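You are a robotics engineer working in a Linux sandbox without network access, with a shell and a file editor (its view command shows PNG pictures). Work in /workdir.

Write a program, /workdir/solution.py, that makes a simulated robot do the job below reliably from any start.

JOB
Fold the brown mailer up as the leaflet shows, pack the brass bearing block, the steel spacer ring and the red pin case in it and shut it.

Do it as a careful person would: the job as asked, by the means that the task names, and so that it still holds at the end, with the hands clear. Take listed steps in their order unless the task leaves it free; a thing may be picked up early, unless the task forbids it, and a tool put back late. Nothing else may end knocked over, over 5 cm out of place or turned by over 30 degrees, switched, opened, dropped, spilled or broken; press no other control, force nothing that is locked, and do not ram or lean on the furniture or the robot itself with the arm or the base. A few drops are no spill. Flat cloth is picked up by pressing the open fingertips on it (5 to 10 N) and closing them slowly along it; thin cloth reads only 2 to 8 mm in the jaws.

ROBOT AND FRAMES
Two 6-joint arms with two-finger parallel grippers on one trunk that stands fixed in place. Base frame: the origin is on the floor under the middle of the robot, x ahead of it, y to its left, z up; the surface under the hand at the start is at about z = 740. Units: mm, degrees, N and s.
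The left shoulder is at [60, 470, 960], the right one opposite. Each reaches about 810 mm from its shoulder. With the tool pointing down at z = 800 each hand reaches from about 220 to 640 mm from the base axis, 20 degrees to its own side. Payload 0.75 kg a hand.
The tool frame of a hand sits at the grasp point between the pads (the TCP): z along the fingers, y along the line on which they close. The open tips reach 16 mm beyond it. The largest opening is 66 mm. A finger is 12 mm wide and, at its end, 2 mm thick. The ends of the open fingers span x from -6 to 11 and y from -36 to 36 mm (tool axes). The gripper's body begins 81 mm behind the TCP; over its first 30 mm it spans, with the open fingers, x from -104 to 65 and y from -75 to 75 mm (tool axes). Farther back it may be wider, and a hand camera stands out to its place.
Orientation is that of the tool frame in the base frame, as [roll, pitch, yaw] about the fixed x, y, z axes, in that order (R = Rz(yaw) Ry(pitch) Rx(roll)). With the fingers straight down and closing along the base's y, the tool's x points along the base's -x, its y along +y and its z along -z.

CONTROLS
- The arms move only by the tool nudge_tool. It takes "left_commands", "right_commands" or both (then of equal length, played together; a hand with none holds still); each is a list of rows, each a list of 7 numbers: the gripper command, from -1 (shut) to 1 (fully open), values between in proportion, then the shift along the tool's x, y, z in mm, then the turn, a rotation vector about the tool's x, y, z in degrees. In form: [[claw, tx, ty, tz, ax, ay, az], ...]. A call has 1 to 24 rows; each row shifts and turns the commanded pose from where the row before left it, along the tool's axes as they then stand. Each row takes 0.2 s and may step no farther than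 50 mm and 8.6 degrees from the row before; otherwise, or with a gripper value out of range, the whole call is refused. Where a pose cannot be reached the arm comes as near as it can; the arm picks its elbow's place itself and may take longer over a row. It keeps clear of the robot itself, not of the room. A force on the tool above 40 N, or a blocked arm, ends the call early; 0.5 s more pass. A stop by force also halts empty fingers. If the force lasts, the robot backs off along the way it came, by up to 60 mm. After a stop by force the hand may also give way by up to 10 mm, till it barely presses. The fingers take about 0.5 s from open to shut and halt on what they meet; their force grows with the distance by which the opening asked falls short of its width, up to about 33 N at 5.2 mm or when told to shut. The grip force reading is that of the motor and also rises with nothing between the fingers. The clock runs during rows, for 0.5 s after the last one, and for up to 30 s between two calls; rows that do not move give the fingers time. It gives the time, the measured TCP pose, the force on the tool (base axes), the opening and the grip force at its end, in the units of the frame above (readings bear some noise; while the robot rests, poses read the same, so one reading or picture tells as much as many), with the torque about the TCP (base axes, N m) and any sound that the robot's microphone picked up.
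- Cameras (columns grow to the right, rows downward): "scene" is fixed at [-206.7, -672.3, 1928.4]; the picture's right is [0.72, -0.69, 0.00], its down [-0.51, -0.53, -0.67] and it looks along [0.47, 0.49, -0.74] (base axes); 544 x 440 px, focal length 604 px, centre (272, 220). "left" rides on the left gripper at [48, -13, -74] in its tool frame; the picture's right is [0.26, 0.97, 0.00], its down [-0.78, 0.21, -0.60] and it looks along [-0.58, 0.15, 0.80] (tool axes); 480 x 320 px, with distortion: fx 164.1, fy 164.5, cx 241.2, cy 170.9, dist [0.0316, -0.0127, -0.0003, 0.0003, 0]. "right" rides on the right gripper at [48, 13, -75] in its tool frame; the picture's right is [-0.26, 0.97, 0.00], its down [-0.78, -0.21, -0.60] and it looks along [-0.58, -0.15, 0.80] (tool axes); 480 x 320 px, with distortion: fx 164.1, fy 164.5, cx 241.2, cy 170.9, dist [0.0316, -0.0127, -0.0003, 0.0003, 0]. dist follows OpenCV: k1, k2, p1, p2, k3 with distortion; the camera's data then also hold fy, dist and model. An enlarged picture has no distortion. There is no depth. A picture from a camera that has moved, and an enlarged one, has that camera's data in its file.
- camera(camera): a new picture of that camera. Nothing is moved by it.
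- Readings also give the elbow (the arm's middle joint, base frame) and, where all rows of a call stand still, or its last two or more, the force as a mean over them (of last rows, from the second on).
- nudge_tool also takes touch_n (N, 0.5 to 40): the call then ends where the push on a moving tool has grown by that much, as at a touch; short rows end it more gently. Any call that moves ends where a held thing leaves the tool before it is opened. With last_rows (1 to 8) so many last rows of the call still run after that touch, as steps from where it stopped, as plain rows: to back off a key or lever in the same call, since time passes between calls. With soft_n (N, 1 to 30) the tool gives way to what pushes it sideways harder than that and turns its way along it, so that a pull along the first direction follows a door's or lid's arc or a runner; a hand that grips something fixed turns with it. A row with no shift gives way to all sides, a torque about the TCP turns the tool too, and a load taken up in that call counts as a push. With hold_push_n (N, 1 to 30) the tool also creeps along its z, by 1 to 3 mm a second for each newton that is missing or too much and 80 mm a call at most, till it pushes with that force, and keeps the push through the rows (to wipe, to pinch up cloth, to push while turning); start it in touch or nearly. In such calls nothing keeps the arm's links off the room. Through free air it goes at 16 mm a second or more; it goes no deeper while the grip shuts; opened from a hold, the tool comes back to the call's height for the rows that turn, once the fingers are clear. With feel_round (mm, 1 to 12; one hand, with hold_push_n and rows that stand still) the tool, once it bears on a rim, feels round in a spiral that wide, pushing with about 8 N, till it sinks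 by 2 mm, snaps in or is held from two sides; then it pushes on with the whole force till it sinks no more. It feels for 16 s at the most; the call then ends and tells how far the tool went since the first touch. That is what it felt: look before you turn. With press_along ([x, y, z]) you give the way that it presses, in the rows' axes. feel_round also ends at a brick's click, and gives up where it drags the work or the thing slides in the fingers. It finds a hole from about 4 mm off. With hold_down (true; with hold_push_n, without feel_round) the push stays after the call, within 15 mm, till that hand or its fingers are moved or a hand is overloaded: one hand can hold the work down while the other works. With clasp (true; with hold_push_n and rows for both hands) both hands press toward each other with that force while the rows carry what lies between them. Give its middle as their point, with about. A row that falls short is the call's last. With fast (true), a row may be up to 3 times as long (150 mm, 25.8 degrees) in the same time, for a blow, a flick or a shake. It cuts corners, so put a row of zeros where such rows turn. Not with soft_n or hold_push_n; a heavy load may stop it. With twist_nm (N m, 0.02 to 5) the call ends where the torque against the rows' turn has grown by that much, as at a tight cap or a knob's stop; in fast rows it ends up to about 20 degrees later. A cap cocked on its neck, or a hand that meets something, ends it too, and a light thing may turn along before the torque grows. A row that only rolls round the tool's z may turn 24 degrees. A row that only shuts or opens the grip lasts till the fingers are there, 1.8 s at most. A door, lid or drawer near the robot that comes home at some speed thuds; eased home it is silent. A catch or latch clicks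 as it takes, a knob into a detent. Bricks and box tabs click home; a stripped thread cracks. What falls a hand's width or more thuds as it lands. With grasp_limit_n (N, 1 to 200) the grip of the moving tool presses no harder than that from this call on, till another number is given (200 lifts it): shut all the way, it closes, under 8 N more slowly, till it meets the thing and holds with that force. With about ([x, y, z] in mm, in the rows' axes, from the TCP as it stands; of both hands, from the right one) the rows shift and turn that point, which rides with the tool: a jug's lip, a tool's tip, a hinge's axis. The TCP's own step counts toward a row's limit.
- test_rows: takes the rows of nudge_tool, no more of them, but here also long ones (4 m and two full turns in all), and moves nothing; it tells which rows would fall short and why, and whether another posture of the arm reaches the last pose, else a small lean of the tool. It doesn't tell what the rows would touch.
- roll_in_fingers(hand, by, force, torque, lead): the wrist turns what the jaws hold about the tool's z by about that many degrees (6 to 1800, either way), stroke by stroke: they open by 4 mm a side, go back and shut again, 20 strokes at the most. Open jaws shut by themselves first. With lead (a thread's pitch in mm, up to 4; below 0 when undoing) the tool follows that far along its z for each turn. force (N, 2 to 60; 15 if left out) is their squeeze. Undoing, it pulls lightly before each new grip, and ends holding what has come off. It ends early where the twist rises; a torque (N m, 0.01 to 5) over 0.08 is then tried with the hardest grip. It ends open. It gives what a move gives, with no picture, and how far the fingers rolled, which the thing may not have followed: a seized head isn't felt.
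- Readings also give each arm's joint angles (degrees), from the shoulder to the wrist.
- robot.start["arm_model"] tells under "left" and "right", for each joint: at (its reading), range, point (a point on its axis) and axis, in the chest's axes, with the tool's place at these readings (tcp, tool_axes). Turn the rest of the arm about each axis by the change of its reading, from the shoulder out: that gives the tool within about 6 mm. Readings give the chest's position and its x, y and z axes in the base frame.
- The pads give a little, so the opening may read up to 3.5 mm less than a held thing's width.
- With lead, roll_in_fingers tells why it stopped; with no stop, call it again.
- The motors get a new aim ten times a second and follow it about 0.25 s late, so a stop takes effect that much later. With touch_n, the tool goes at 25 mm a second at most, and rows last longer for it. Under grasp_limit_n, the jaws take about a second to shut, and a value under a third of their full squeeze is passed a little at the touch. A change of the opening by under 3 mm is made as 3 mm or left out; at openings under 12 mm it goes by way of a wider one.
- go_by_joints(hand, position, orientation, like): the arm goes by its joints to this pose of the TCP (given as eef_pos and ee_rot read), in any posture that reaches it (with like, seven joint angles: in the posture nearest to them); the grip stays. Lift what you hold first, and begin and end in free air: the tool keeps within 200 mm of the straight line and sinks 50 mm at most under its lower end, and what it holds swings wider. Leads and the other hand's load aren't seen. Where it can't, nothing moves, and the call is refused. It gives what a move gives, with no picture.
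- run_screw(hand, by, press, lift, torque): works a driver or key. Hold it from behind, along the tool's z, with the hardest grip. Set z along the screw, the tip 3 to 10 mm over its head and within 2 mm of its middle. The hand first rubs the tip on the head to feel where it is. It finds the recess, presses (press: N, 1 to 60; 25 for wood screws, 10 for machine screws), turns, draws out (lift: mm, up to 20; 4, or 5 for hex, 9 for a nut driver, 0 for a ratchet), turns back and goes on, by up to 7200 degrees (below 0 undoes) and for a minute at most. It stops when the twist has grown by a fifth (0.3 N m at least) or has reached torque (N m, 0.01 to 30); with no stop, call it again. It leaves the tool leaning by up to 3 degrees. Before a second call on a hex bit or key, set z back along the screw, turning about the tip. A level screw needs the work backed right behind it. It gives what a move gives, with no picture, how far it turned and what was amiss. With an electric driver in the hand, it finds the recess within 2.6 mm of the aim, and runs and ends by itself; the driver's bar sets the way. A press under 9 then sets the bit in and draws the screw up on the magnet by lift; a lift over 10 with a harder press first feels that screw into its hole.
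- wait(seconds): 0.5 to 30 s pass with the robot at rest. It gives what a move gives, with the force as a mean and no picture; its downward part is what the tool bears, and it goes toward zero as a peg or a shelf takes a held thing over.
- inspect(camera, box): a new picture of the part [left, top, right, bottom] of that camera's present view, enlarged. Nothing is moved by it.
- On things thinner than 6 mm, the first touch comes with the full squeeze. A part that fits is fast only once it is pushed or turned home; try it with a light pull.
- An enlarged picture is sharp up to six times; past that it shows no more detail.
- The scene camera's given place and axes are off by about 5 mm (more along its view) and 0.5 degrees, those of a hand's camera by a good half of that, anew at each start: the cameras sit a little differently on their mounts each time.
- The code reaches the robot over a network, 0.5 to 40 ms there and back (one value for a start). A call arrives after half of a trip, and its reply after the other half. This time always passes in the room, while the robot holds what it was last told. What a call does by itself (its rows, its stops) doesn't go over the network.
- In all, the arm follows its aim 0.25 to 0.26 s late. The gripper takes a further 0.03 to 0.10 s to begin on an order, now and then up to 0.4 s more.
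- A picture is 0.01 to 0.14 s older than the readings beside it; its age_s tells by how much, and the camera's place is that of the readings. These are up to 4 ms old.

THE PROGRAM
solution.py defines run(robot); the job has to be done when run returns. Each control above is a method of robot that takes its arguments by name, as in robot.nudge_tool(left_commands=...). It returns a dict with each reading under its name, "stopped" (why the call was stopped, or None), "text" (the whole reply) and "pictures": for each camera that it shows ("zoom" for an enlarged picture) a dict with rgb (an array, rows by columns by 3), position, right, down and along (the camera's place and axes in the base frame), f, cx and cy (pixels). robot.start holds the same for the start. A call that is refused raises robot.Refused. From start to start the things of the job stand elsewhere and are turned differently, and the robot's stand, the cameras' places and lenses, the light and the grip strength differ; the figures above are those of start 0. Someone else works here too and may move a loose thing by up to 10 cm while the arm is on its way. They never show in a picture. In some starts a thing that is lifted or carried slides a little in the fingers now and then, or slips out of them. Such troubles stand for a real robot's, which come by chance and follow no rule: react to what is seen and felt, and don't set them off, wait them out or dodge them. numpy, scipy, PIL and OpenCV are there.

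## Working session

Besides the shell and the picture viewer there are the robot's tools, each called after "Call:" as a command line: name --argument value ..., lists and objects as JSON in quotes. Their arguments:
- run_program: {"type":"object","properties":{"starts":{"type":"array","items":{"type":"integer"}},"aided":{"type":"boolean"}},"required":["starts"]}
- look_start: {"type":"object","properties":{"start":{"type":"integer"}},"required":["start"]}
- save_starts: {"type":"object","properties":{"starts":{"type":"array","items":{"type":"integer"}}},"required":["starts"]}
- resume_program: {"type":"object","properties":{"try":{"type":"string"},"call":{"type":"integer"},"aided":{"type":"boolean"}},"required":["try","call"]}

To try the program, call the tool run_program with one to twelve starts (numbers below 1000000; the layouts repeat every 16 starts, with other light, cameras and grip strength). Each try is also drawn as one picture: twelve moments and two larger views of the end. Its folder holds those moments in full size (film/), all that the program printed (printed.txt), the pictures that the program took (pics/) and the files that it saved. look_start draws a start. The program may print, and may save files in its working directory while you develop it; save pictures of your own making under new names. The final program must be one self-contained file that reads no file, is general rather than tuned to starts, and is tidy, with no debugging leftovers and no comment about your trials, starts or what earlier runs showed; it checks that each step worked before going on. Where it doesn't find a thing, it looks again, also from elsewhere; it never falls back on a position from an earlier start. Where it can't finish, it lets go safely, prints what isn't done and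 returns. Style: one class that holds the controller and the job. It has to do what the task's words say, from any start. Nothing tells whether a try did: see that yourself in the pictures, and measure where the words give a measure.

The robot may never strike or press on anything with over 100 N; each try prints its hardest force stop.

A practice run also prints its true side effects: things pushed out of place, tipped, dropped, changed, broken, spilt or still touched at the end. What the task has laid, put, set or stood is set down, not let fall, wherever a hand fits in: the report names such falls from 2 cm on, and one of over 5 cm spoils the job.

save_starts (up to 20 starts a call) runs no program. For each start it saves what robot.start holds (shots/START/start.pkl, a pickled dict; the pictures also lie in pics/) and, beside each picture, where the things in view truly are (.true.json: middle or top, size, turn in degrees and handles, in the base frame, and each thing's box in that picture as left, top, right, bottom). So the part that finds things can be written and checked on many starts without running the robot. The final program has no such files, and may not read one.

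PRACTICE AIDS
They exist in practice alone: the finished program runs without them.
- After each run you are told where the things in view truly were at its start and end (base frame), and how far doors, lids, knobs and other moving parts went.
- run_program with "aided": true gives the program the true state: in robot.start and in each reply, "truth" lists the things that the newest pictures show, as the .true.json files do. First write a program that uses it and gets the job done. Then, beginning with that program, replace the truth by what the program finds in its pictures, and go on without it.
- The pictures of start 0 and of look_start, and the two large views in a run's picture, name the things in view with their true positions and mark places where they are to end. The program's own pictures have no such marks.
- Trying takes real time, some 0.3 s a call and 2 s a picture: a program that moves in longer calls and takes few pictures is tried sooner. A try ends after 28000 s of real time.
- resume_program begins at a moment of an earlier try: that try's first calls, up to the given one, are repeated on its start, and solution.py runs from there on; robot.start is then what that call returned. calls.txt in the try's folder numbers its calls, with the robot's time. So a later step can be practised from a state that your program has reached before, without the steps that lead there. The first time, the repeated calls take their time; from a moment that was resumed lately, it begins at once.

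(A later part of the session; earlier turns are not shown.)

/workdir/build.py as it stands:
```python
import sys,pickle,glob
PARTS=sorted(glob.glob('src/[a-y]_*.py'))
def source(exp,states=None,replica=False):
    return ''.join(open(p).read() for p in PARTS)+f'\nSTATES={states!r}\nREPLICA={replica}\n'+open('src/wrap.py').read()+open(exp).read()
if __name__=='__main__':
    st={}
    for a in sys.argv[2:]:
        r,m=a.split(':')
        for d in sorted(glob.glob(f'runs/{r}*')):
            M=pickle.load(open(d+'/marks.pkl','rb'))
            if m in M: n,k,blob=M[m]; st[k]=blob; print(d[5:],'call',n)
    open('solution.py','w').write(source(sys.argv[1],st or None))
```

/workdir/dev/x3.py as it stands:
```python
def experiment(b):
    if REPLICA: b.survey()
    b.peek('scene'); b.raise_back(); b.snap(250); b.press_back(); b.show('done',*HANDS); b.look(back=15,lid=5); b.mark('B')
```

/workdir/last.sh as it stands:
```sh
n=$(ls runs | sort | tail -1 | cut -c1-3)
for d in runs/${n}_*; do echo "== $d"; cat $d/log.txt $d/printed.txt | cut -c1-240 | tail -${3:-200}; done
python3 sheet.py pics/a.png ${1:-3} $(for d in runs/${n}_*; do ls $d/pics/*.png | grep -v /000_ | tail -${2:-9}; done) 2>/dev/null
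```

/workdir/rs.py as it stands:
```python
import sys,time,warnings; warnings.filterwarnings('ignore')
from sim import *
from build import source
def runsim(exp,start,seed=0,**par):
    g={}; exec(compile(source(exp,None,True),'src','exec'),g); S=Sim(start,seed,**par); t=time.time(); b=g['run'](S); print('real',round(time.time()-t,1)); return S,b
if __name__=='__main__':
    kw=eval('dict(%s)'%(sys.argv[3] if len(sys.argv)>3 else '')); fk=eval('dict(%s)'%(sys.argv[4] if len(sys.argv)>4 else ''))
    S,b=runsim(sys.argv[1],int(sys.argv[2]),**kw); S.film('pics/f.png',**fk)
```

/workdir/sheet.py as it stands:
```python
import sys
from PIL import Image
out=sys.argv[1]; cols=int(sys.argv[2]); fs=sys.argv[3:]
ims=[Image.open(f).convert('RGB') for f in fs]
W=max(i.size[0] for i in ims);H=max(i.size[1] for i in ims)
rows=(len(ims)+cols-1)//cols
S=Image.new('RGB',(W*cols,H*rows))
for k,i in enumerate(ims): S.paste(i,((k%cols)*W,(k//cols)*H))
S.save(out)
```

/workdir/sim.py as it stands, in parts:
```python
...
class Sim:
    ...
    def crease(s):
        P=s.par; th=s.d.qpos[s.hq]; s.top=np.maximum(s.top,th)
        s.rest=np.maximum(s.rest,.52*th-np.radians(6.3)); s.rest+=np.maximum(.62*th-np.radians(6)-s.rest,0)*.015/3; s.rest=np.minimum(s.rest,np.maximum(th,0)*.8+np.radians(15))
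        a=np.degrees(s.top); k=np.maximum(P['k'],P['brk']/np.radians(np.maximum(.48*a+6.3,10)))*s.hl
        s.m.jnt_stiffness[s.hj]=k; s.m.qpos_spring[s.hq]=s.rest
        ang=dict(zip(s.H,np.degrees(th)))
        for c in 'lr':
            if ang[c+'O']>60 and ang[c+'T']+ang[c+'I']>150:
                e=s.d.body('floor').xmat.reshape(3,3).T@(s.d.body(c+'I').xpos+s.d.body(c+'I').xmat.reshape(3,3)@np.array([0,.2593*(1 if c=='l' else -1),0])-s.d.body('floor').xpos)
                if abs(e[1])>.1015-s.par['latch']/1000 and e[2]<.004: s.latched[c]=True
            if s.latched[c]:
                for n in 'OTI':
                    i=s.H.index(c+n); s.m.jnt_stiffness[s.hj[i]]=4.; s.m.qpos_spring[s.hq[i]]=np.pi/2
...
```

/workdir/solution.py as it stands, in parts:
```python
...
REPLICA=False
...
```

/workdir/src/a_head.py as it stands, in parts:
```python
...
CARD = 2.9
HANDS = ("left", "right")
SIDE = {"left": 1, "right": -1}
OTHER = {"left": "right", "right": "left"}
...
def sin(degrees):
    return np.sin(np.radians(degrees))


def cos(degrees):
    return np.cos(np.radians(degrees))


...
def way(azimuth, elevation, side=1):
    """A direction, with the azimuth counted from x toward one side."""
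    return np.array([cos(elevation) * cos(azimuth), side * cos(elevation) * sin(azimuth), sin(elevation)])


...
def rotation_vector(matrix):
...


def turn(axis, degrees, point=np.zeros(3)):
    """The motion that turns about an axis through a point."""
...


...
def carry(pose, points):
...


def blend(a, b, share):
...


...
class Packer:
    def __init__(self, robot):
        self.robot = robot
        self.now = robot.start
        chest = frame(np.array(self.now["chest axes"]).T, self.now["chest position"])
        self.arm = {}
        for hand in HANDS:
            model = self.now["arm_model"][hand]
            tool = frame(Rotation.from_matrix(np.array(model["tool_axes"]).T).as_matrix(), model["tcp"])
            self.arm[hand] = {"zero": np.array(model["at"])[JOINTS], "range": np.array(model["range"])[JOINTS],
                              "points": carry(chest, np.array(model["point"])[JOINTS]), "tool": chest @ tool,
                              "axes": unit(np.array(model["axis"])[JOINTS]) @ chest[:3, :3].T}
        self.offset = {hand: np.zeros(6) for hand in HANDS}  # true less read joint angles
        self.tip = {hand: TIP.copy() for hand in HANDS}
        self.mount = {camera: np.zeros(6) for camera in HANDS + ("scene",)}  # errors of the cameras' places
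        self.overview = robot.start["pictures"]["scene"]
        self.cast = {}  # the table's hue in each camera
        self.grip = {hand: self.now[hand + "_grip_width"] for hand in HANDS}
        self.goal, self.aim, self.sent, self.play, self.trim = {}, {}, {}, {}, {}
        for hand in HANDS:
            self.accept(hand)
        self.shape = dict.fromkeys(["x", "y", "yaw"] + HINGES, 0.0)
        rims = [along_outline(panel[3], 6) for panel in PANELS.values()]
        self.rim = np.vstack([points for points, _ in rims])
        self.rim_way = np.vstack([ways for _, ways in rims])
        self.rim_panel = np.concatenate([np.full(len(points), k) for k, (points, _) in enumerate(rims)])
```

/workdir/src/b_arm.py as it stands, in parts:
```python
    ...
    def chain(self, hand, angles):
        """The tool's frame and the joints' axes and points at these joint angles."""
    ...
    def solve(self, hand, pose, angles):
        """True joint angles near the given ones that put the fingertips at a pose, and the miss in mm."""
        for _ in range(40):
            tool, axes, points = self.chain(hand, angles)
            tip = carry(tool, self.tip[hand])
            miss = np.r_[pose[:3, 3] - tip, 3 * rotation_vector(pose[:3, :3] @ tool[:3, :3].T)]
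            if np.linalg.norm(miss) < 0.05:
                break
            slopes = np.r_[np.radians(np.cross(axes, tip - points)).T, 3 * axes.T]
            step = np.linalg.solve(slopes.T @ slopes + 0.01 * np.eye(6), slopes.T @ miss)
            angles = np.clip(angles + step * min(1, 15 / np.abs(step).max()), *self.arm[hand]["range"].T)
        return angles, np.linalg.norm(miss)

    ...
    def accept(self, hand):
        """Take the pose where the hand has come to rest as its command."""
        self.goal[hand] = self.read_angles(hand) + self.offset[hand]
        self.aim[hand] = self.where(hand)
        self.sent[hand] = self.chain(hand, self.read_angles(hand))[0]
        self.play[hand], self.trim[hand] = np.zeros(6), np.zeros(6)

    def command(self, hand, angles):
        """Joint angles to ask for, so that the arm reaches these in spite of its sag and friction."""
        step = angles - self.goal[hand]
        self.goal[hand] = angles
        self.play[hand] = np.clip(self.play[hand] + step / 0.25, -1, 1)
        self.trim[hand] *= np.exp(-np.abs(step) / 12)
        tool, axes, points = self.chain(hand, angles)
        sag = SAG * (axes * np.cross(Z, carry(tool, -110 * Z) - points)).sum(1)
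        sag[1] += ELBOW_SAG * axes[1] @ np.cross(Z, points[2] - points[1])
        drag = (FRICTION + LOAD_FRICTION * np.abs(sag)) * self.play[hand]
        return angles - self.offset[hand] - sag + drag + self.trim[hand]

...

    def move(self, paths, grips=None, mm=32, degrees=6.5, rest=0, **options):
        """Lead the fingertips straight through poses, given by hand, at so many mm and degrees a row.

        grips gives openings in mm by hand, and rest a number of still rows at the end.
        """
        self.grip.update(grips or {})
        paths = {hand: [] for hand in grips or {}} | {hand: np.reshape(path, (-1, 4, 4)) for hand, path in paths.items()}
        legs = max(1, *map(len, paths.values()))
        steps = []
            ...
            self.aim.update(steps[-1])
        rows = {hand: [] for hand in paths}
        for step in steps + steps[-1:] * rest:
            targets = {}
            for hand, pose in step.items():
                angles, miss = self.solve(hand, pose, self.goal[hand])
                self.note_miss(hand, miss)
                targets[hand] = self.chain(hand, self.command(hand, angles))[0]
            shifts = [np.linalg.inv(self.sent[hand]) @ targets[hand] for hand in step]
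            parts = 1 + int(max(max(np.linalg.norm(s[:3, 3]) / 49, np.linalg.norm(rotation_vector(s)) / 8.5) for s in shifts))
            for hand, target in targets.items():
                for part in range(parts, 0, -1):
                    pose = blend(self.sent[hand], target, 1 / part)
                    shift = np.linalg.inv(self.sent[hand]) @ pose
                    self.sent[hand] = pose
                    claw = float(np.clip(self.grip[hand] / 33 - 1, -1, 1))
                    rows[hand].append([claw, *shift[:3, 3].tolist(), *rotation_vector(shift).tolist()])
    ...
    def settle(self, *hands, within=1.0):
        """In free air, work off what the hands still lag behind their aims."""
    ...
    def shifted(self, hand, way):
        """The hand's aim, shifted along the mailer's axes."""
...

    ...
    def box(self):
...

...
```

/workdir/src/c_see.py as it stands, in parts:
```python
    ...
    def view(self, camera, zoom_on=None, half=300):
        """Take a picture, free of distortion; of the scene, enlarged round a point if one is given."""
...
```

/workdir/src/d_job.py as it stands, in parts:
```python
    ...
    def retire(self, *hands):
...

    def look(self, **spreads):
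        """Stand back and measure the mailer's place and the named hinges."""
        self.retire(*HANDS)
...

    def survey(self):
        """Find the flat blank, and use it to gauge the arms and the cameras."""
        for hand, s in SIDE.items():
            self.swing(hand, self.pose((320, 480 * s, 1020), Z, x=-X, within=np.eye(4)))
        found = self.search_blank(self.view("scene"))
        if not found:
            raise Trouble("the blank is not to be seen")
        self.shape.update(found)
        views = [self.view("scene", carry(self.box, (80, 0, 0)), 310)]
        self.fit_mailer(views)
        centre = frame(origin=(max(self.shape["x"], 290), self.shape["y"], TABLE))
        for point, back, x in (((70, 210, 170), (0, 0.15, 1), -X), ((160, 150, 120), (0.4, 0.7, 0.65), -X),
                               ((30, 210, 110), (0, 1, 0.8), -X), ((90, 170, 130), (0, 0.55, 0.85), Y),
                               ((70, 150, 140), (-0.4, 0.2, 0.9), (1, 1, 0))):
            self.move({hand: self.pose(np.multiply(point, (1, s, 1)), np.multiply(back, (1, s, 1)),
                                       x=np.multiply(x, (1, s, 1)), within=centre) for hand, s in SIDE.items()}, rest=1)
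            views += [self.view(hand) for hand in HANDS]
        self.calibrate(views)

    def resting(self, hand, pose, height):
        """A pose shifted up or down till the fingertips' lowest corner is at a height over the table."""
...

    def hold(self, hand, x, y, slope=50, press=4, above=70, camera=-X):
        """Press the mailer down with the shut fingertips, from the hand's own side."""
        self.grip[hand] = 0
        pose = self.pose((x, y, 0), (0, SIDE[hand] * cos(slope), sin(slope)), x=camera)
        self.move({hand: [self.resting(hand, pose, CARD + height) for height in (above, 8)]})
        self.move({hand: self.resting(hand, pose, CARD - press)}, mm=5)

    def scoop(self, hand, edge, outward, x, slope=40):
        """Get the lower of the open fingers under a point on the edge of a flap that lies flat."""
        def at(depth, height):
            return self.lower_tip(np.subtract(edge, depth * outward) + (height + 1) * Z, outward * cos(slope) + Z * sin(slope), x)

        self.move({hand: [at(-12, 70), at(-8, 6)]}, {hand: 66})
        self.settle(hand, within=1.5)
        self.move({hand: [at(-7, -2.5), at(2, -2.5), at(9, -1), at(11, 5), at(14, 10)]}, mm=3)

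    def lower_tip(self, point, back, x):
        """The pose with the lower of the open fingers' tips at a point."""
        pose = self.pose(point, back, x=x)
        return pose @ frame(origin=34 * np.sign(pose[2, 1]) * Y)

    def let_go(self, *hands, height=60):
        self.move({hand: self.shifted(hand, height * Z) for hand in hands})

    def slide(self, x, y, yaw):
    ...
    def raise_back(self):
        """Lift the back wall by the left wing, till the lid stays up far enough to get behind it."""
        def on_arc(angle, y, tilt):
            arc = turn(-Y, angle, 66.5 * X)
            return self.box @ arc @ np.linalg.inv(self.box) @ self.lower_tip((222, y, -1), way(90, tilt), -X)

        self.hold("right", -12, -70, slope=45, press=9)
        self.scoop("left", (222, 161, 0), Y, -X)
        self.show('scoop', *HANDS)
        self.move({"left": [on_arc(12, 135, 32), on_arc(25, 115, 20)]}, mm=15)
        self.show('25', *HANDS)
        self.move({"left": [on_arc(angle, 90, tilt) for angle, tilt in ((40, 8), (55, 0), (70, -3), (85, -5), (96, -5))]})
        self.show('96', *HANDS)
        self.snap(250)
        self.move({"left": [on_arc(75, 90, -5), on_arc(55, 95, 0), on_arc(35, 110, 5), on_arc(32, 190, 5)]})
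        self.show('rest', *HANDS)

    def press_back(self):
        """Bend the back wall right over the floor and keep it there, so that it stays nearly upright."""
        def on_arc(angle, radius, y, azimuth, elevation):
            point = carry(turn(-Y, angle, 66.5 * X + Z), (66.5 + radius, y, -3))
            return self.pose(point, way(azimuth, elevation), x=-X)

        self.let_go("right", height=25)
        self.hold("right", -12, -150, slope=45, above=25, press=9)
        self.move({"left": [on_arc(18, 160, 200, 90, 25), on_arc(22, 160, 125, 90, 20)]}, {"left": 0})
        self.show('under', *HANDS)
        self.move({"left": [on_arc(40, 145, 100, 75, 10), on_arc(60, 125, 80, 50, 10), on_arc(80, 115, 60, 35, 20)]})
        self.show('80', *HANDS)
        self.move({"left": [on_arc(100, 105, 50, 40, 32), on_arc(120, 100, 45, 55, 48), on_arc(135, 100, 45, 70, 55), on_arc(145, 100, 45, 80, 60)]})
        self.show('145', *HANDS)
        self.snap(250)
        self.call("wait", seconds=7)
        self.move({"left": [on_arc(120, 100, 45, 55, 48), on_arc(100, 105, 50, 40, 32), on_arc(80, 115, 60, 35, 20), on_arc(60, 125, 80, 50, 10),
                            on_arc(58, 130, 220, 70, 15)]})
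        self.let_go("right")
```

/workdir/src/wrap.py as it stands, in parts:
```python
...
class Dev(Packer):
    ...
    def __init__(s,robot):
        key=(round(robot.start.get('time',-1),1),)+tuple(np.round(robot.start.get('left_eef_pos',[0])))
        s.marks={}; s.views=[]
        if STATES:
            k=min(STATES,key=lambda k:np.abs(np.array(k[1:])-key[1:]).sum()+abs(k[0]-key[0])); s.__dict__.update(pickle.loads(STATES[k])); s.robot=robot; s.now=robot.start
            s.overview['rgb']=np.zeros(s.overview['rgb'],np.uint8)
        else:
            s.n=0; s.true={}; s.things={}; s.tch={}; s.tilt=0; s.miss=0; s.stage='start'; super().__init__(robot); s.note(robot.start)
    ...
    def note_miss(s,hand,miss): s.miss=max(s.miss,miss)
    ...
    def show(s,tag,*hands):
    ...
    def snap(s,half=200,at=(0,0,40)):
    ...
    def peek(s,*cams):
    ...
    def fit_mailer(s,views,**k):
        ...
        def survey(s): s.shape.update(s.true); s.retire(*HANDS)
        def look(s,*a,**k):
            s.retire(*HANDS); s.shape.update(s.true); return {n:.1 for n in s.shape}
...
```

Call:
resume_program --try "016_start0" --call 49 --aided true

```text
start 0: the program ran to its end; ended at 104 s after 44 calls; force stops 0; side effects: sample box lid is still touched; picture: runs/019_start0/film.png
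truly, at the start (base frame, mm): brown mailer middle [324.0, 143.0, 741.0], turned -124.0 degrees; brass bearing block middle [541.0, -389.0, 748.0], turned 105.0 degrees; brown mailer inside top [327.0, 141.0, 743.0], turned -124.0 degrees; steel spacer ring middle [658.0, 450.0, 748.0], turned 159.0 degrees; red pin case middle [645.0, 238.0, 749.0], turned -63.0 degrees; brown mailer right back ear middle [331.0, -26.0, 741.0], turned to 0.0 degrees (shut 90.0, open 0.0); brown mailer right lid wing middle [423.0, -76.0, 741.0], turned to 0.0 degrees (shut 90.0, open 0.0); brown mailer right outer wall middle [242.0, 23.0, 741.0], turned to -0.0 degrees (shut 90.0, open 0.0); brown mailer back wall middle [409.0, 85.0, 741.0], turned to -0.0 degrees (shut 90.0, open 0.0); brown mailer right wall top middle [219.0, -9.0, 741.0], turned to 0.0 degrees (shut 90.0, open 0.0); brown mailer lid middle [492.0, 28.0, 741.0], turned to -0.0 degrees (shut 90.0, open 0.0); brown mailer right inner wall middle [197.0, -42.0, 741.0], turned to 0.0 degrees (shut 90.0, open 0.0); brown mailer left front ear middle [316.0, 312.0, 741.0], turned to -0.0 degrees (shut 90.0, open 0.0); brown mailer left outer wall middle [406.0, 263.0, 741.0], turned to 0.0 degrees (shut 90.0, open 0.0); brown mailer left wall top middle [428.0, 296.0, 741.0], turned to 0.0 degrees (shut 90.0, open 0.0); brown mailer left inner wall middle [450.0, 328.0, 741.0], turned to 0.0 degrees (shut 90.0, open 0.0)
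truly, at the end (base frame, mm): brown mailer middle [278.0, 32.0, 742.0], turned -96.0 degrees; brass bearing block middle [541.0, -389.0, 748.0], turned 105.0 degrees; brown mailer inside top [282.0, 32.0, 743.0], turned -96.0 degrees; steel spacer ring middle [658.0, 450.0, 748.0], turned 159.0 degrees; red pin case middle [645.0, 238.0, 749.0], turned -63.0 degrees; brown mailer lid middle [482.0, 10.0, 741.0], turned to 0.0 degrees (shut 90.0, open 0.0); brown mailer right lid wing middle [469.0, -114.0, 741.0], turned to 0.0 degrees (shut 90.0, open 0.0); brown mailer tuck flap middle [579.0, 0.0, 742.0], turned to 0.0 degrees (shut 90.0, open 0.0); brown mailer back wall middle [381.0, 21.0, 742.0], turned to -0.0 degrees (shut 90.0, open 0.0); brown mailer left lid wing middle [496.0, 134.0, 742.0], turned to 0.0 degrees (shut 90.0, open 0.0); brown mailer right back ear middle [365.0, -113.0, 742.0], turned to 0.0 degrees (shut 90.0, open 0.0); brown mailer left back ear middle [394.0, 156.0, 742.0], turned to 0.0 degrees (shut 90.0, open 0.0); brown mailer right outer wall middle [263.0, -112.0, 742.0], turned to 0.0 degrees (shut 90.0, open 0.0); brown mailer right wall top middle [258.0, -151.0, 742.0], turned to -0.0 degrees (shut 90.0, open 0.0); brown mailer right inner wall middle [254.0, -190.0, 742.0], turned to 0.0 degrees (shut 90.0, open 0.0); brown mailer left outer wall middle [294.0, 177.0, 742.0], turned to 0.0 degrees (shut 90.0, open 0.0)
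truly, parts that move: brown mailer right back ear turns from 90 (shut) to 0 (open) degrees: 0 at the start, 0 to 0 on the way, 0 at the end; brown mailer right lid wing turns from 90 (shut) to 0 (open) degrees: 0 at the start, 0 to 7.4 on the way, 0 at the end; brown mailer right outer wall turns from 90 (shut) to 0 (open) degrees: -0 at the start, -0 to -0 on the way, 0 at the end; brown mailer back wall turns from 90 (shut) to 0 (open) degrees: -0 at the start, -0 to -0 on the way, -0 at the end; brown mailer right wall top turns from 90 (shut) to 0 (open) degrees: 0 at the start, 0 to 0 on the way, -0 at the end; brown mailer lid turns from 90 (shut) to 0 (open) degrees: -0 at the start, -0 to -0 on the way, 0 at the end; brown mailer right inner wall turns from 90 (shut) to 0 (open) degrees: 0 at the start, 0 to 0 on the way, 0 at the end; brown mailer left front ear turns from 90 (shut) to 0 (open) degrees: -0 at the start, -0 to 0.2 on the way, 0.1 at the end
```

```bash
cd /workdir && bash last.sh 3 9
```

```text
== runs/019_start0
 52 hold      r[43 -2 6] e[2.6 8.4 14.2] f[-3 -8 15] box(1,6,-0) 
 58 [-5 -4]   l[221 132 10] e[3.4 -1.3 5.5] f[-10  6  9] box(2,7,-0) 
 59 [10 -3]   l[226 128 11] e[8. 9.8 4.8] f[-12 10  8] box(2,8,-1) 
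 60 [10  1]   l[220 118 11] e[2.3 -0.6 1.5] f[4 -2 -4] box(2,8,-1) 
 61 [10  4]   l[221 117 14] e[2.6 -0.9 1.4] f[8 -4 -5] box(2,8,-1) 
 63 [10.  1.  4.] l[216 116 20] e[-2. -1.5 -0.8] f[12 -8 -5] box(2,8,-1) 
 64 [11.  1.  8.] l[216 116 33] e[-1. -1.4 0.4] f[13 -7 -5] box(2,8,-1) 
 66 [11.  1. 14.] l[211 117 49] e[-2.1 -0.4 -0.4] f[12 -8 -5] box(2,8,-1) 
 67 [12.  1. 22.] l[206 115 72] e[-1.2 -2.2 1.2] f[11 -6 -4] box(2,8,-1) 
 69 [14.  1. 35.] l[191 117 103] e[0.7 -0.4 0. ] f[11 -5 -3] box(2,9,-1) 
 70 [16.  1. 55.] l[153 117 144] e[0.1 -0.3 -0.2] f[10 -5 -3] box(2,9,-1) 
 71 [-20   1  55] l[154 152 145] e[0.2 -0.3 1.6] f[10 -4 -3] box(2,9,-1) 
 72 free      box(2,9,-1) 
 76 hold      l[217 -4  2] e[1.7 -3.8 7.9] f[-10  7  9] box(3,5,-1) 
 82 (-5, -4)  r[216 -132  8] e[-2.  1.6 3. ] f[1 -2 9] box(4,4,-1) 
 83 (10, -3)  r[222 -126  7] e[4.2 -7.9 1.5] f[-12 -14 10] box(5,3,-0) 
 84 (10, 1)   r[223 -125  8] e[5.2 -7.1 -1.8] f[5 0 -6] box(5,3,-0) 
 85 (10, 4)   r[223 -126  11] e[5.3 -7.4 -1.3] f[4 -2 -6] box(5,3,-0) rw4
 86 (10, 1, 8) r[224 -125  16] e[5.6 -7.7 -1.3] f[2 -3 -7] box(5,3,-0) rw7
 87 (10, 1, 16) r[219 -115  27] e[0.6 0.6 2.2] f[1 0 -6] box(5,3,-0) 
 89 (10, 1, 25) r[219 -114  34] e[0.9 -1.4 1.1] f[1 1 -6] box(5,3,-0) 
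 90 (10, 1, 35) r[219 -109  41] e[1. -0.8 0.8] f[1 -1 -6] box(5,3,-0) 
 92 (-20, 1, 35) r[221 -136  57] e[3.3 -2.9 -0.4] f[10 7 -3] box(5,2,-0) 
 93 free      box(5,2,-0) 
time 104.4
```

```bash
cd /workdir && python3 - <<'E'
p='src/a_head.py'; s=open(p).read()
s=s.replace('''SAG = ''','''STIFFNESS = np.array([60, 200, 220, 30, 50, 10])  # N m per radian
SAG = ''',1)
s=s.replace("self.goal, self.aim, self.sent, self.play, self.trim = {}, {}, {}, {}, {}","self.goal, self.aim, self.sent, self.play, self.trim, self.push, self.strain = ({} for _ in range(7))")
open(p,'w').write(s)
p='src/b_arm.py'; s=open(p).read()
s=s.replace("""        self.play[hand], self.trim[hand] = np.zeros(6), np.zeros(6)
""","""        self.play[hand], self.trim[hand], self.strain[hand] = np.zeros((3, 6))
        self.push[hand] = np.zeros(3)
""")
s=s.replace('''    def command(self, hand, angles):
        """Joint angles to ask for, so that the arm reaches these in spite of its sag and friction."""
        step = angles - self.goal[hand]
        self.goal[hand] = angles
''','''    def command(self, hand, angles, push=np.zeros(3)):
        """Joint angles to ask for, so that the soft arm reaches these and exerts a force there."""
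        tool, axes, points = self.chain(hand, angles)
        strain = np.degrees(np.cross(axes, carry(tool, self.tip[hand]) - points) @ push / 1000 / STIFFNESS)
        step = angles + strain - self.goal[hand] - self.strain[hand]
        self.goal[hand], self.strain[hand], self.push[hand] = angles, strain, push
''')
s=s.replace('''        tool, axes, points = self.chain(hand, angles)
        sag =''','''        sag =''')
s=s.replace("return angles - self.offset[hand] - sag + drag","return angles + strain - self.offset[hand] - sag + drag")
i=s.index("    def move("); j=s.index("            shifts = [")
s=s[:i]+'''    def move(self, paths, grips=None, pushes=None, mm=32, degrees=6.5, rest=0, **options):
        """Lead the fingertips straight through poses, given by hand, at so many mm and degrees a row.

        grips gives openings in mm by hand, pushes the force at each pose (mailer's axes, else none),
        and rest a number of still rows at the end.
        """
        self.grip.update(grips or {})
        paths = {hand: self.aim[hand] for hand in grips or {}} | paths
        paths = {hand: np.reshape(path, (-1, 4, 4)) for hand, path in paths.items()}
        legs = max(map(len, paths.values()))
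        forces = {hand: np.broadcast_to((pushes or {}).get(hand, 0), (legs, 3)) @ self.box[:3, :3].T for hand in paths}
        steps = [{hand: (self.aim[hand], self.push[hand]) for hand in paths}]
        for leg in range(legs):
            ends = {hand: (*steps[-1][hand], path[min(leg, len(path) - 1)], forces[hand][leg]) for hand, path in paths.items()}
            count = 1 + int(max(max(np.linalg.norm((b - a)[:3, 3]) / mm, np.linalg.norm(g - f) / 4,
                                    np.linalg.norm(rotation_vector(a[:3, :3].T @ b[:3, :3])) / degrees)
                                for a, f, b, g in ends.values()) - 1e-6)
            steps += [{hand: (blend(a, b, share), f + share * (g - f)) for hand, (a, f, b, g) in ends.items()}
                      for share in np.linspace(0, 1, count + 1)[1:]]
        rows = {hand: [] for hand in paths}
        for step in steps[1:] + steps[-1:] * rest:
            targets = {}
            for hand, (self.aim[hand], push) in step.items():
                angles, miss = self.solve(hand, self.aim[hand], self.goal[hand])
                self.note_miss(hand, miss)
                targets[hand] = self.chain(hand, self.command(hand, angles, push))[0]
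'''+s[j:]
open(p,'w').write(s)
p='src/d_job.py'; s=open(p).read()
i=s.index("    def hold("); j=s.index("    def scoop(")
s=s[:i]+'''    def hold(self, hand, x, y, slope=60, press=15, above=70, camera=-X):
        """Press the mailer down with the shut fingertips, from the hand's own side."""
        self.grip[hand] = 0
        pose = self.pose((x, y, 0), way(90, slope, SIDE[hand]), x=camera)
        self.move({hand: [self.resting(hand, pose, CARD + height) for height in (above, 8)]})
        self.move({hand: [self.resting(hand, pose, CARD - 1)] * 2}, pushes={hand: [0 * Z, -press * Z]}, mm=5)

'''+s[j:]
open(p,'w').write(s)
p='src/wrap.py'; s=open(p).read()
s=s.replace("s.overview['rgb']=np.zeros(s.overview['rgb'],np.uint8)","s.overview['rgb']=np.zeros(s.overview['rgb'],np.uint8)\n            if 'push' not in s.__dict__: s.push={h:np.zeros(3) for h in HANDS}; s.strain={h:np.zeros(6) for h in HANDS}")
open(p,'w').write(s)
E
cat > dev/x4.py <<'E'
def experiment(b):
    if REPLICA: b.survey()
    b.peek('scene')
    for h,N,e in (('right',7,78),('left',10,78)):
        o=OTHER[h]; s=SIDE[h]
        b.hold(o, 215, 5*s, slope=60, press=18); b.show('hold',o)
        def at(depth,height,angle=0): return b.lower_tip(carry(turn(s*X,angle,s*97.3*Y+Z),(218,s*(161-depth),height)),way(90,e,s),-X)
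        def go(d,z,a,f,**k): b.move({h:at(d,z,a)},pushes={h:f},**k); b.show(str((d,z,a)),h)
        b.move({h:[at(-10,70),at(-5,6)]},{h:66}); b.settle(h)
        go(-5,-1,0,-3*Z,mm=3); go(2,-1,0,-2*Z-4*s*Y,mm=3); go(2,0,0,-1*Z-N*s*Y); b.peek(h)
        for a in (3,7,12,20,30): go(2,0,a,-N*way(90,a,s)+1.5*Z,mm=3); b.peek(h) if a in (12,30) else 0
        go(-15,1,30,0*Z); b.peek(h); b.show('free'); b.let_go(o); b.retire(*HANDS)
E
python3 rs.py dev/x4.py 0 "at=(273,31,-6),brk=1.0" "az=200,el=15,half=260,at=(450,0,800),calls=(6,40),ends=True" | cut -c1-150 | head -24; python3 build.py dev/x4.py 016:A
```

```text
  3 hold      l[214 -4  3] e[-1.1 0.8 0.5] f[-7 5 25] q[39 62 51 31 54 17] box(0,-0,-0) 
        l_fing-1>lid:20.4
  8 (-5, -1, 0) r[217 -134  7] e[-1.2 -1.1 0.9] f[2 1 9] q[36 47 76 12 50 35] box(0,-0,-0) 
        l_fing-1>lid:20.5 r_fing-1>table:10.9
  9 (2, -1, 0) r[218 -129  7] e[-0.5 -2.8 0.9] f[-16 -20  8] q[36 48 74 11 51 36] box(0,-0,-0) 
        r_fing-1>table:23.7 l_fing-1>lid:20.9 r_fing-1>rw:5.2
 10 (2, 0, 0) r[218 -128  7] e[-0.4 -2.7 -0.1] f[-4 -12 -3] q[36 48 74 11 51 36] box(0,-0,-0) 
        r_fing-1>table:4.6 l_fing-1>lid:21.0 r_fing-1>rw:8.8
 11 (2, 0, 3) r[218 -128  14] e[-0.2 -2.3 3.8] f[-4 -12 -5] q[36 47 74 11 51 36] box(0,0,0) rw6
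        l_fing-1>lid:21.0 r_fing-1>rw:10.5
 12 (2, 0, 7) r[218 -127  19] e[0.1 -2.  3.9] f[-5 -13 -5] q[36 47 74 11 52 36] box(0,0,0) rw10
        l_fing-1>lid:20.8 r_fing-1>rw:10.4
 13 (2, 0, 12) r[218 -126  24] e[0.2 -1.6 4.2] f[-5 -13 -4] q[37 46 74 11 52 36] box(0,0,0) rw15
        l_fing-1>lid:20.8 r_fing-1>rw:8.3
 14 (2, 0, 20) r[218 -123  33] e[0.3 -0.8 4.9] f[-5 -12 -3] q[37 45 73 11 54 37] box(0,0,0) rw23
        l_fing-1>lid:20.8 r_fing-1>rw:8.2
 15 (2, 0, 30) r[218 -118  43] e[0.4 0.4 5.4] f[-4 -11 -3] q[37 45 72 11 55 38] box(0,0,0) rw34
        l_fing-1>lid:20.9 r_fing-1>rw:6.7
 16 (-15, 1, 30) r[219 -131  54] e[1. 0.8 6.3] f[13 13 -2] q[36 42 75 11 55 36] box(0,0,0) rw12
        l_fing-1>lid:20.7 r_fing-1>rw:5.4
 16 free      box(0,0,0) rw12
 20 hold      r[214  4  3] e[-1.4 -0.6 0.5] f[-2 -3 21] q[42 60 55 28 46 31] box(-0,0,0) rw12
        l_fing-1>lid:20.4 r_fing1>lid:17.8
 25 (-5, -1, 0) l[217 134  7] e[-1.2 0.8 0.9] f[1 0 10] q[32 51 68 13 57 20] box(-0,0,0) rw12
016_start0 call 49
```

Call:
resume_program --try "016_start0" --call 49 --aided true

```text
start 0: the program ran to its end; ended at 108 s after 43 calls; force stops 0; side effects: none; picture: runs/020_start0/film.png
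truly, at the start (base frame, mm): brown mailer middle [324.0, 143.0, 741.0], turned -124.0 degrees; brass bearing block middle [541.0, -389.0, 748.0], turned 105.0 degrees; brown mailer inside top [327.0, 141.0, 743.0], turned -124.0 degrees; steel spacer ring middle [658.0, 450.0, 748.0], turned 159.0 degrees; red pin case middle [645.0, 238.0, 749.0], turned -63.0 degrees; brown mailer right back ear middle [331.0, -26.0, 741.0], turned to 0.0 degrees (shut 90.0, open 0.0); brown mailer right lid wing middle [423.0, -76.0, 741.0], turned to 0.0 degrees (shut 90.0, open 0.0); brown mailer right outer wall middle [242.0, 23.0, 741.0], turned to -0.0 degrees (shut 90.0, open 0.0); brown mailer back wall middle [409.0, 85.0, 741.0], turned to -0.0 degrees (shut 90.0, open 0.0); brown mailer right wall top middle [219.0, -9.0, 741.0], turned to 0.0 degrees (shut 90.0, open 0.0); brown mailer lid middle [492.0, 28.0, 741.0], turned to -0.0 degrees (shut 90.0, open 0.0); brown mailer right inner wall middle [197.0, -42.0, 741.0], turned to 0.0 degrees (shut 90.0, open 0.0); brown mailer left front ear middle [316.0, 312.0, 741.0], turned to -0.0 degrees (shut 90.0, open 0.0); brown mailer left outer wall middle [406.0, 263.0, 741.0], turned to 0.0 degrees (shut 90.0, open 0.0); brown mailer left wall top middle [428.0, 296.0, 741.0], turned to 0.0 degrees (shut 90.0, open 0.0); brown mailer left inner wall middle [450.0, 328.0, 741.0], turned to 0.0 degrees (shut 90.0, open 0.0)
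truly, at the end (base frame, mm): brown mailer middle [261.0, 31.0, 742.0], turned -96.0 degrees; brass bearing block middle [541.0, -389.0, 748.0], turned 105.0 degrees; brown mailer inside top [265.0, 31.0, 743.0], turned -96.0 degrees; steel spacer ring middle [658.0, 450.0, 748.0], turned 159.0 degrees; red pin case middle [645.0, 238.0, 749.0], turned -63.0 degrees; brown mailer left inner wall middle [284.0, 254.0, 742.0], turned to 0.0 degrees (shut 90.0, open 0.0); brown mailer right inner wall middle [238.0, -191.0, 742.0], turned to 0.0 degrees (shut 90.0, open 0.0); brown mailer left wall top middle [280.0, 215.0, 742.0], turned to -0.0 degrees (shut 90.0, open 0.0); brown mailer right wall top middle [242.0, -152.0, 742.0], turned to -0.0 degrees (shut 90.0, open 0.0); brown mailer right back ear middle [348.0, -113.0, 742.0], turned to 0.1 degrees (shut 90.0, open 0.0); brown mailer left outer wall middle [276.0, 176.0, 742.0], turned to -0.0 degrees (shut 90.0, open 0.0); brown mailer right outer wall middle [246.0, -113.0, 742.0], turned to 0.0 degrees (shut 90.0, open 0.0); brown mailer left back ear middle [376.0, 155.0, 742.0], turned to 0.1 degrees (shut 90.0, open 0.0); brown mailer right lid wing middle [452.0, -113.0, 746.0], turned to 10.0 degrees (shut 90.0, open 0.0); brown mailer left front ear middle [174.0, 176.0, 742.0], turned to 0.1 degrees (shut 90.0, open 0.0); brown mailer left lid wing middle [478.0, 134.0, 742.0], turned to 0.1 degrees (shut 90.0, open 0.0)
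truly, parts that move: brown mailer right back ear turns from 90 (shut) to 0 (open) degrees: 0 at the start, 0 to 0.1 on the way, 0.1 at the end; brown mailer right lid wing turns from 90 (shut) to 0 (open) degrees: 0 at the start, 0 to 31.8 on the way, 10 at the end; brown mailer right outer wall turns from 90 (shut) to 0 (open) degrees: -0 at the start, -0 to -0 on the way, 0 at the end; brown mailer back wall turns from 90 (shut) to 0 (open) degrees: -0 at the start, -0 to -0 on the way, -0 at the end; brown mailer right wall top turns from 90 (shut) to 0 (open) degrees: 0 at the start, 0 to 0 on the way, -0 at the end; brown mailer lid turns from 90 (shut) to 0 (open) degrees: -0 at the start, -0 to -0 on the way, 0 at the end; brown mailer right inner wall turns from 90 (shut) to 0 (open) degrees: 0 at the start, 0 to 0 on the way, 0 at the end; brown mailer left front ear turns from 90 (shut) to 0 (open) degrees: -0 at the start, -0 to 0.2 on the way, 0.1 at the end
```

```bash
cd /workdir && bash last.sh 4 8
```

```text
== runs/020_start0
 52 hold      l[214 -6  2] e[-0.7 -0.6 -0.4] f[14 -10 24] box(-2,0,-0) 
 57 (-5, -1, 0) r[220 -135  5] e[2.2 -2.4 -0.6] f[-6 -4 6] box(-2,0,-0) 
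 58 (2, -1, 0) r[220 -126  6] e[1.6 -0.5 0.2] f[-10 -16  8] box(-2,0,-0) 
 59 (2, 0, 0) r[219 -125  7] e[1.2 0.6 -0.1] f[-3 -13 -2] box(-2,1,-0) 
 61 (2, 0, 3) r[219 -124  9] e[1.2 1.3 -1.1] f[0 -10 -7] box(-2,2,-0) rw3
 62 (2, 0, 7) r[220 -124  16] e[1.8 1.9 1.1] f[6 -4 -6] box(-2,2,-0) rw8
 63 (2, 0, 12) r[219 -122  22] e[1.3 2.7 1.7] f[4 -7 -6] box(-2,2,-0) rw14
 65 (2, 0, 20) r[220 -120  30] e[1.9 2.8 2. ] f[3 -7 -6] box(-2,2,-0) rw22
 66 (2, 0, 30) r[219 -115  40] e[1.3 2.9 2.1] f[0 -7 -3] box(-2,2,-0) rw32
 68 (-15, 1, 30) r[221 -135  47] e[2.6 -2.7 -0.6] f[10 8 -4] box(-2,2,-0) rw10
 69 free      box(-2,2,-0) rw10
 73 hold      r[214  8  4] e[-1.5 3.  1. ] f[8 9 24] box(-6,6,1) rw10
 78 (-5, -1, 0) l[221 134  9] e[2.9 1.2 2.6] f[-2 1 10] box(-6,6,1) rw10
 79 (2, -1, 0) l[220 120 10] e[2.3 -6.1 3.9] f[-9 11 7] box(-6,5,1) rw10
 80 (2, 0, 0) l[197 78 11] e[-20.8 -48.1  4.3] f[1 -1 -5] box(-6,5,1) rw10
 82 (2, 0, 3) l[199 76 22] e[-18.8 -50.1 11.4] f[1 1 -5] box(-6,5,1) rw10
 83 (2, 0, 7) l[200 75 26] e[-18. -50.4 11. ] f[7 -5 -5] box(-6,5,1) rw10
 84 (2, 0, 12) l[198 76 31] e[-19.7 -48.2 11. ] f[2 -1 -4] box(-6,5,1) rw10
 86 (2, 0, 20) l[198 78 33] e[-19.9 -43.9  4.8] f[1 1 -5] box(-6,5,1) rw10
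 87 (2, 0, 30) l[198 80 40] e[-19.6 -38.4  1.7] f[1 0 -4] box(-6,5,1) rw10
 89 (-15, 1, 30) l[219 134 46] e[0.6 1.8 -1. ] f[12 -8 -4] box(-6,5,1) rw10
 90 free      box(-6,5,1) rw10
time 108.5
```

```bash
cd /workdir
python3 - <<'E'
p='src/d_job.py'; s=open(p).read()
i=s.index("    def scoop("); j=s.index("    def lower_tip(")
s=s[:i]+'''    def pry(self, hand, hinge, outward, radius, angle, force, x):
        """Break the crease of a flap that lies flat: press a pad on its edge and lift it by friction."""
        def at(reach, angle, height=0):
            return self.lower_tip(hinge + reach * radial(angle) + height * Z, outward * cos(78) + Z * sin(78), x)

        def radial(angle):
            return outward * cos(angle) + Z * sin(angle)

        self.move({hand: [at(radius + 16, 0, 60), at(radius + 13, 0, 7)]}, {hand: 66})
        self.settle(hand, within=2)
        self.move({hand: [at(radius + 13, 0, -1), at(radius - 2, 0, -1), at(radius - 2, 0)]},
                  pushes={hand: [-3 * Z, -2 * Z - 4 * outward, -Z - force * outward]}, mm=3.5)
        self.show('edge', hand)
        angles = np.linspace(0, angle, 6)[1:]
        self.move({hand: [at(radius - 2, a) for a in angles]}, pushes={hand: [1.5 * Z - force * radial(a) for a in angles]}, mm=4)
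        self.show('pried', hand)
        self.move({hand: [at(radius, angle), at(radius + 20, angle - 4)]})

'''+s[j:]
s=s.replace('''        self.move({hand: self.shifted(hand, height * Z) for hand in hands})
''','''        self.move({hand: [self.aim[hand], self.shifted(hand, height * Z)] for hand in hands})
''')
s=s.replace('''    def survey(self):''','''    def glance(self, *hands, **spreads):
        """Measure the mailer from where the hands are."""
        return self.fit_mailer([self.view("scene", carry(self.box, (60, 0, 30)))] + [self.view(hand) for hand in hands], **spreads)

    def survey(self):''')
i=s.index('''        self.hold("right", -12, -70'''); j=s.index('''        self.move({"left": [on_arc(angle, 90''')
s=s[:i]+'''        self.hold("right", 215, -5, press=18)
        self.pry("left", np.array([218, 97.3, 0]), Y, 63.7, 33, 7.5, -X)
        self.let_go("right", height=30)
        self.hold("right", -12, -60, slope=48, above=30)
        self.move({"left": self.lower_tip((220, 185, 40), way(90, 38), -X)})
        self.glance("left", **{"left wing": 8})
        self.move({"left": [self.lower_tip((220, y, z), way(90, 38), -X) for y, z in ((172, 6), (155, 4.5), (124, 4.5))]}, mm=8)
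        self.show('scoop', *HANDS)
        self.move({"left": [on_arc(8, 120, 34), on_arc(16, 105, 25), on_arc(28, 90, 15)]}, mm=12)
        self.show('28', *HANDS)
'''+s[j:]
s=s.replace('''self.hold("right", -12, -150, slope=45, above=25, press=9)''','''self.hold("right", -12, -150, slope=48, above=25)''')
open(p,'w').write(s)
p='src/wrap.py'; s=open(p).read()
s=s.replace("        def look(s,*a,**k):","        def glance(s,*a,**k): s.shape.update(s.true); return {n:.1 for n in s.shape}\n        def look(s,*a,**k):")
open(p,'w').write(s)
p='sim.py'; s=open(p).read()
s=s.replace("brk=.3","brk=1.").replace("k=np.maximum(P['k'],P['brk']/np.radians(np.maximum(.48*a+6.3,10)))*s.hl","k=P['brk']*np.interp(a,[0,35,90,180],[1,1,.6,.6])/np.radians(np.maximum(.48*a+6.3,12))*s.hl").replace("s.rest=np.minimum(s.rest,np.maximum(th,0)*.8+np.radians(15))","s.rest=np.minimum(s.rest,th+np.radians(11.5))")
open(p,'w').write(s)
E
python3 rs.py dev/x3.py 0 "at=(280,0,0)" "az=230,el=25,half=330,calls=(12,40)" | cut -c1-220
```

```text
  7 edge      l[218 128  7] e[0.4 2.7 0.2] f[-11 17 -1] q[34 51 68 12 55 28] box(0,-0,-0) 
        r_fing1>lid:20.2 l_fing1>table:21.6 l_fing1>lw:9.7
  8 pried     l[219 118 42] e[0.9 2.4 1.8] f[-6 12 -2] q[35 48 65 11 60 30] box(0,-0,-0) lw33
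        l_fing1>lw:9.5 r_fing1>lid:20.2
 14 scoop     l[224 108 28] e[3.7 5.3 -2.8] f[-14  9  6] q[23 50 84 72 49 -28] r[-10 -59  3] e[1.6 0.4 0.4] f[6 6 15] q[52 34 122 112 26 -55] box(-0,-0,-0) lw22
        l_fing1>lw:6.1 r_fing1>lid:20.0 r_fing1>floor:15.0
 15 28        l[199 91 99] e[9.9 10.3 -2. ] f[13 -2 -8] q[24 44 101 109 60 -84] r[-10 -60  3] e[2. -0.1 0.4] f[6 5 15] q[51 34 122 112 26 -55] box(1,-1,-1) B22 lid7 lw17
        l_fing1>lw:4.1 r_fing1>floor:19.6
 16 96        l[39 101 154] e[21.9 8.3 3. ] f[13 0 -9] q[30 32 129 118 81 -170] r[-12 -59  3] e[-0.4 0.8 0.4] f[4 4 15] q[52 34 122 112 27 -56] box(-4,0,2) B74 lid21 lw12 rw-38
        l_fing1>lw:6.8 r_fing1>floor:22.0 r_bracket>rw:6.6 l_fing1>lid:3.2
 17 rest      l[183 186 113] e[1.6 -0.7 2.9] f[11 -3 -8] q[10 45 106 99 80 -93] r[-12 -59  3] e[-0.2 0.5 0.4] f[3 4 15] q[52 34 122 112 27 -55] box(-3,-0,2) B23 lid3 lw11 rw-13
        l_fing1>lid:7.6 l_fing1>lw:5.5 r_bracket>rw:2.8 r_fing1>floor:17.1
 21 under     l[218 127 56] e[1.7 2.4 -1.4] f[-13  6  7] q[18 51 89 90 63 -47] r[-10 -150  3] e[2. 0.4 0.4] f[5 5 16] q[40 29 136 113 34 -70] box(-3,-0,2) B26 lid4 lw14 rw-13
        r_fing1>floor:15.2 r_fing1>rO:13.2 l_fing-1>lw:3.0
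 22 80        l[97 63 117] e[6.7 3.2 3. ] f[-21 14  6] q[31 61 54 62 101 -6] r[-10 -150  3] e[1.8 0.3 0.4] f[5 5 16] q[40 29 136 113 34 -70] box(-3,-0,2) B71 lid10 lw12 rw-13
        l_fing-1>lw:1.1 r_fing1>rO:13.8 l_fing-1>lid:1.5 l_fing1>lid:2.2
 23 145       l[-5 44 69] e[8.2 -0.7 7.6] f[9 -7 0] q[54 25 110 46 30 16] r[-10 -150  3] e[1.6 -0.  0.4] f[4 4 16] q[40 29 136 113 34 -70] box(-3,-0,2) B135 lid10 lbe-5 lw11 rbe-5 rw-33
        l_fing1>lid:2.7 r_fing1>rO:14.3 l_fing-1>lid:4.5 r_rail>rw:8.4
 26 done      l[140 219 112] e[1.4 -0.6 2.6] f[13 -3 -6] q[7 43 98 71 86 -47] r[-8 -149  68] e[4.2 1. 5.3] f[8 6 -9] q[39 15 137 96 31 -49] box(-7,7,2) B3 lid4 lw11 rw-8
        l_fing-1>lid:4.0 r_rail>rw:6.8 r_fing1>rO:15.2
MARK B 28
time 67.7549999999819
real 10.1
```

```bash
cd /workdir && python3 - <<'E'
p='src/d_job.py'; s=open(p).read()
s=s.replace('''        self.move({"left": [on_arc(angle, 90, tilt) for angle, tilt in ((40, 8), (55, 0), (70, -3), (85, -5), (96, -5))]})
        self.show('96', *HANDS)
        self.snap(250)
        self.move({"left": [on_arc(75, 90, -5), on_arc(55, 95, 0), on_arc(35, 110, 5), on_arc(32, 190, 5)]})
''','''        self.move({"left": [on_arc(angle, 80, tilt) for angle, tilt in ((40, 8), (55, 0), (72, -3))]})
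        self.show('72', *HANDS)
        self.snap(250)
        self.move({"left": [on_arc(50, 85, 0), on_arc(28, 100, 8), on_arc(22, 190, 12)]})
''')
s=s.replace('''self.hold("right", -12, -150, slope=48, above=25)''','''self.hold("right", -12, -170, slope=42, above=25)''')
s=s.replace('''self.hold("right", -12, -60, slope=48, above=30)''','''self.hold("right", -18, -60, slope=48, above=30)''')
s=s.replace("[on_arc(18, 160, 200, 90, 25), on_arc(22, 160, 125, 90, 20)]","[on_arc(12, 160, 200, 90, 30), on_arc(14, 160, 140, 90, 26)]")
s=s.replace("[on_arc(40, 145, 100, 75, 10), ","[on_arc(28, 150, 115, 85, 16), on_arc(42, 140, 95, 75, 10), ")
open(p,'w').write(s)
E
python3 rs.py dev/x3.py 0 "at=(280,0,0)" "az=230,el=25,half=330,calls=(12,40)" | cut -c1-220 | tail -17;  python3 build.py dev/x3.py 016:A
```

```text
 15 28        l[199 92 99] e[10.1 10.4 -1.8] f[13 -2 -8] q[24 44 101 109 60 -84] r[-16 -60  3] e[2.2 -0.2 0.4] f[6 5 15] q[52 33 123 114 26 -57] box(2,-1,-1) B22 lid7 lw17
        l_fing1>lw:4.1 r_fing1>floor:21.0
 16 72        l[100 93 159] e[16.8 10.9 1.4] f[12 1 -8] q[27 36 117 114 79 -138] r[-16 -60  3] e[2.3 -0.3 0.4] f[6 5 15] q[52 33 123 114 26 -57] box(3,-2,-2) B65 lid6 lw12
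        l_fing1>lw:10.0 r_fing1>floor:22.3 l_fing1>lid:8.6
 17 rest      l[200 182 91] e[1.6 -0.8 3.2] f[11 -3 -8] q[11 45 103 97 73 -81] r[-16 -60  3] e[2.2 -0.3 0.4] f[6 5 15] q[52 33 123 114 26 -57] box(3,-2,-2) B20 lw11
        l_fing1>lid:5.1 l_fing1>lw:1.9 r_fing1>floor:17.7
 21 under     l[223 140 35] e[-0.1 -0.1 -1.1] f[-13  5  7] q[17 52 88 84 60 -44] r[-12 -170  3] e[0.5 0.3 0.3] f[3 3 18] q[34 31 140 116 43 -80] box(3,-2,-2) B19 lw11
        r_fing1>floor:15.8 r_fing1>rO:12.0
 22 80        l[109 77 117] e[18.6 16.7 3.6] f[-19 13  5] q[29 61 54 61 102 -6] r[-12 -170  3] e[0.4 0.2 0.3] f[3 3 18] q[34 31 140 116 43 -80] box(3,-2,-2) tilt2 B73 lid4 lw11 rfe2 rbe-2 rO2
        r_fing1>rO:14.8 l_fing-1>lw:1.9 l_fing1>lw:3.8 l_fing1>lid:10.9
 23 145       l[-2 46 69] e[10.9 1.2 6.9] f[10 -7 -1] q[53 25 110 46 30 16] r[-12 -170  3] e[0.4 0.2 0.3] f[3 3 18] q[34 31 140 116 43 -80] box(3,-2,-2) B138 lid8 lbe-9 lw12 rbe-9
        r_fing1>rO:13.9 l_fing1>lid:2.3 l_fing-1>lid:4.0
 26 done      l[140 219 112] e[1.4 -0.6 2.6] f[13 -3 -6] q[7 43 98 71 86 -47] r[-10 -167  68] e[2.1 2.6 5. ] f[7  7 -10] q[34 17 142 104 40 -63] box(2,-2,-1) B70 lw11
        l_fing-1>lid:4.0 r_fing1>rO:13.6 l_fing1>lid:0.9
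MARK B 28
time 65.99999999999015
real 9.6
016_start0 call 49
```

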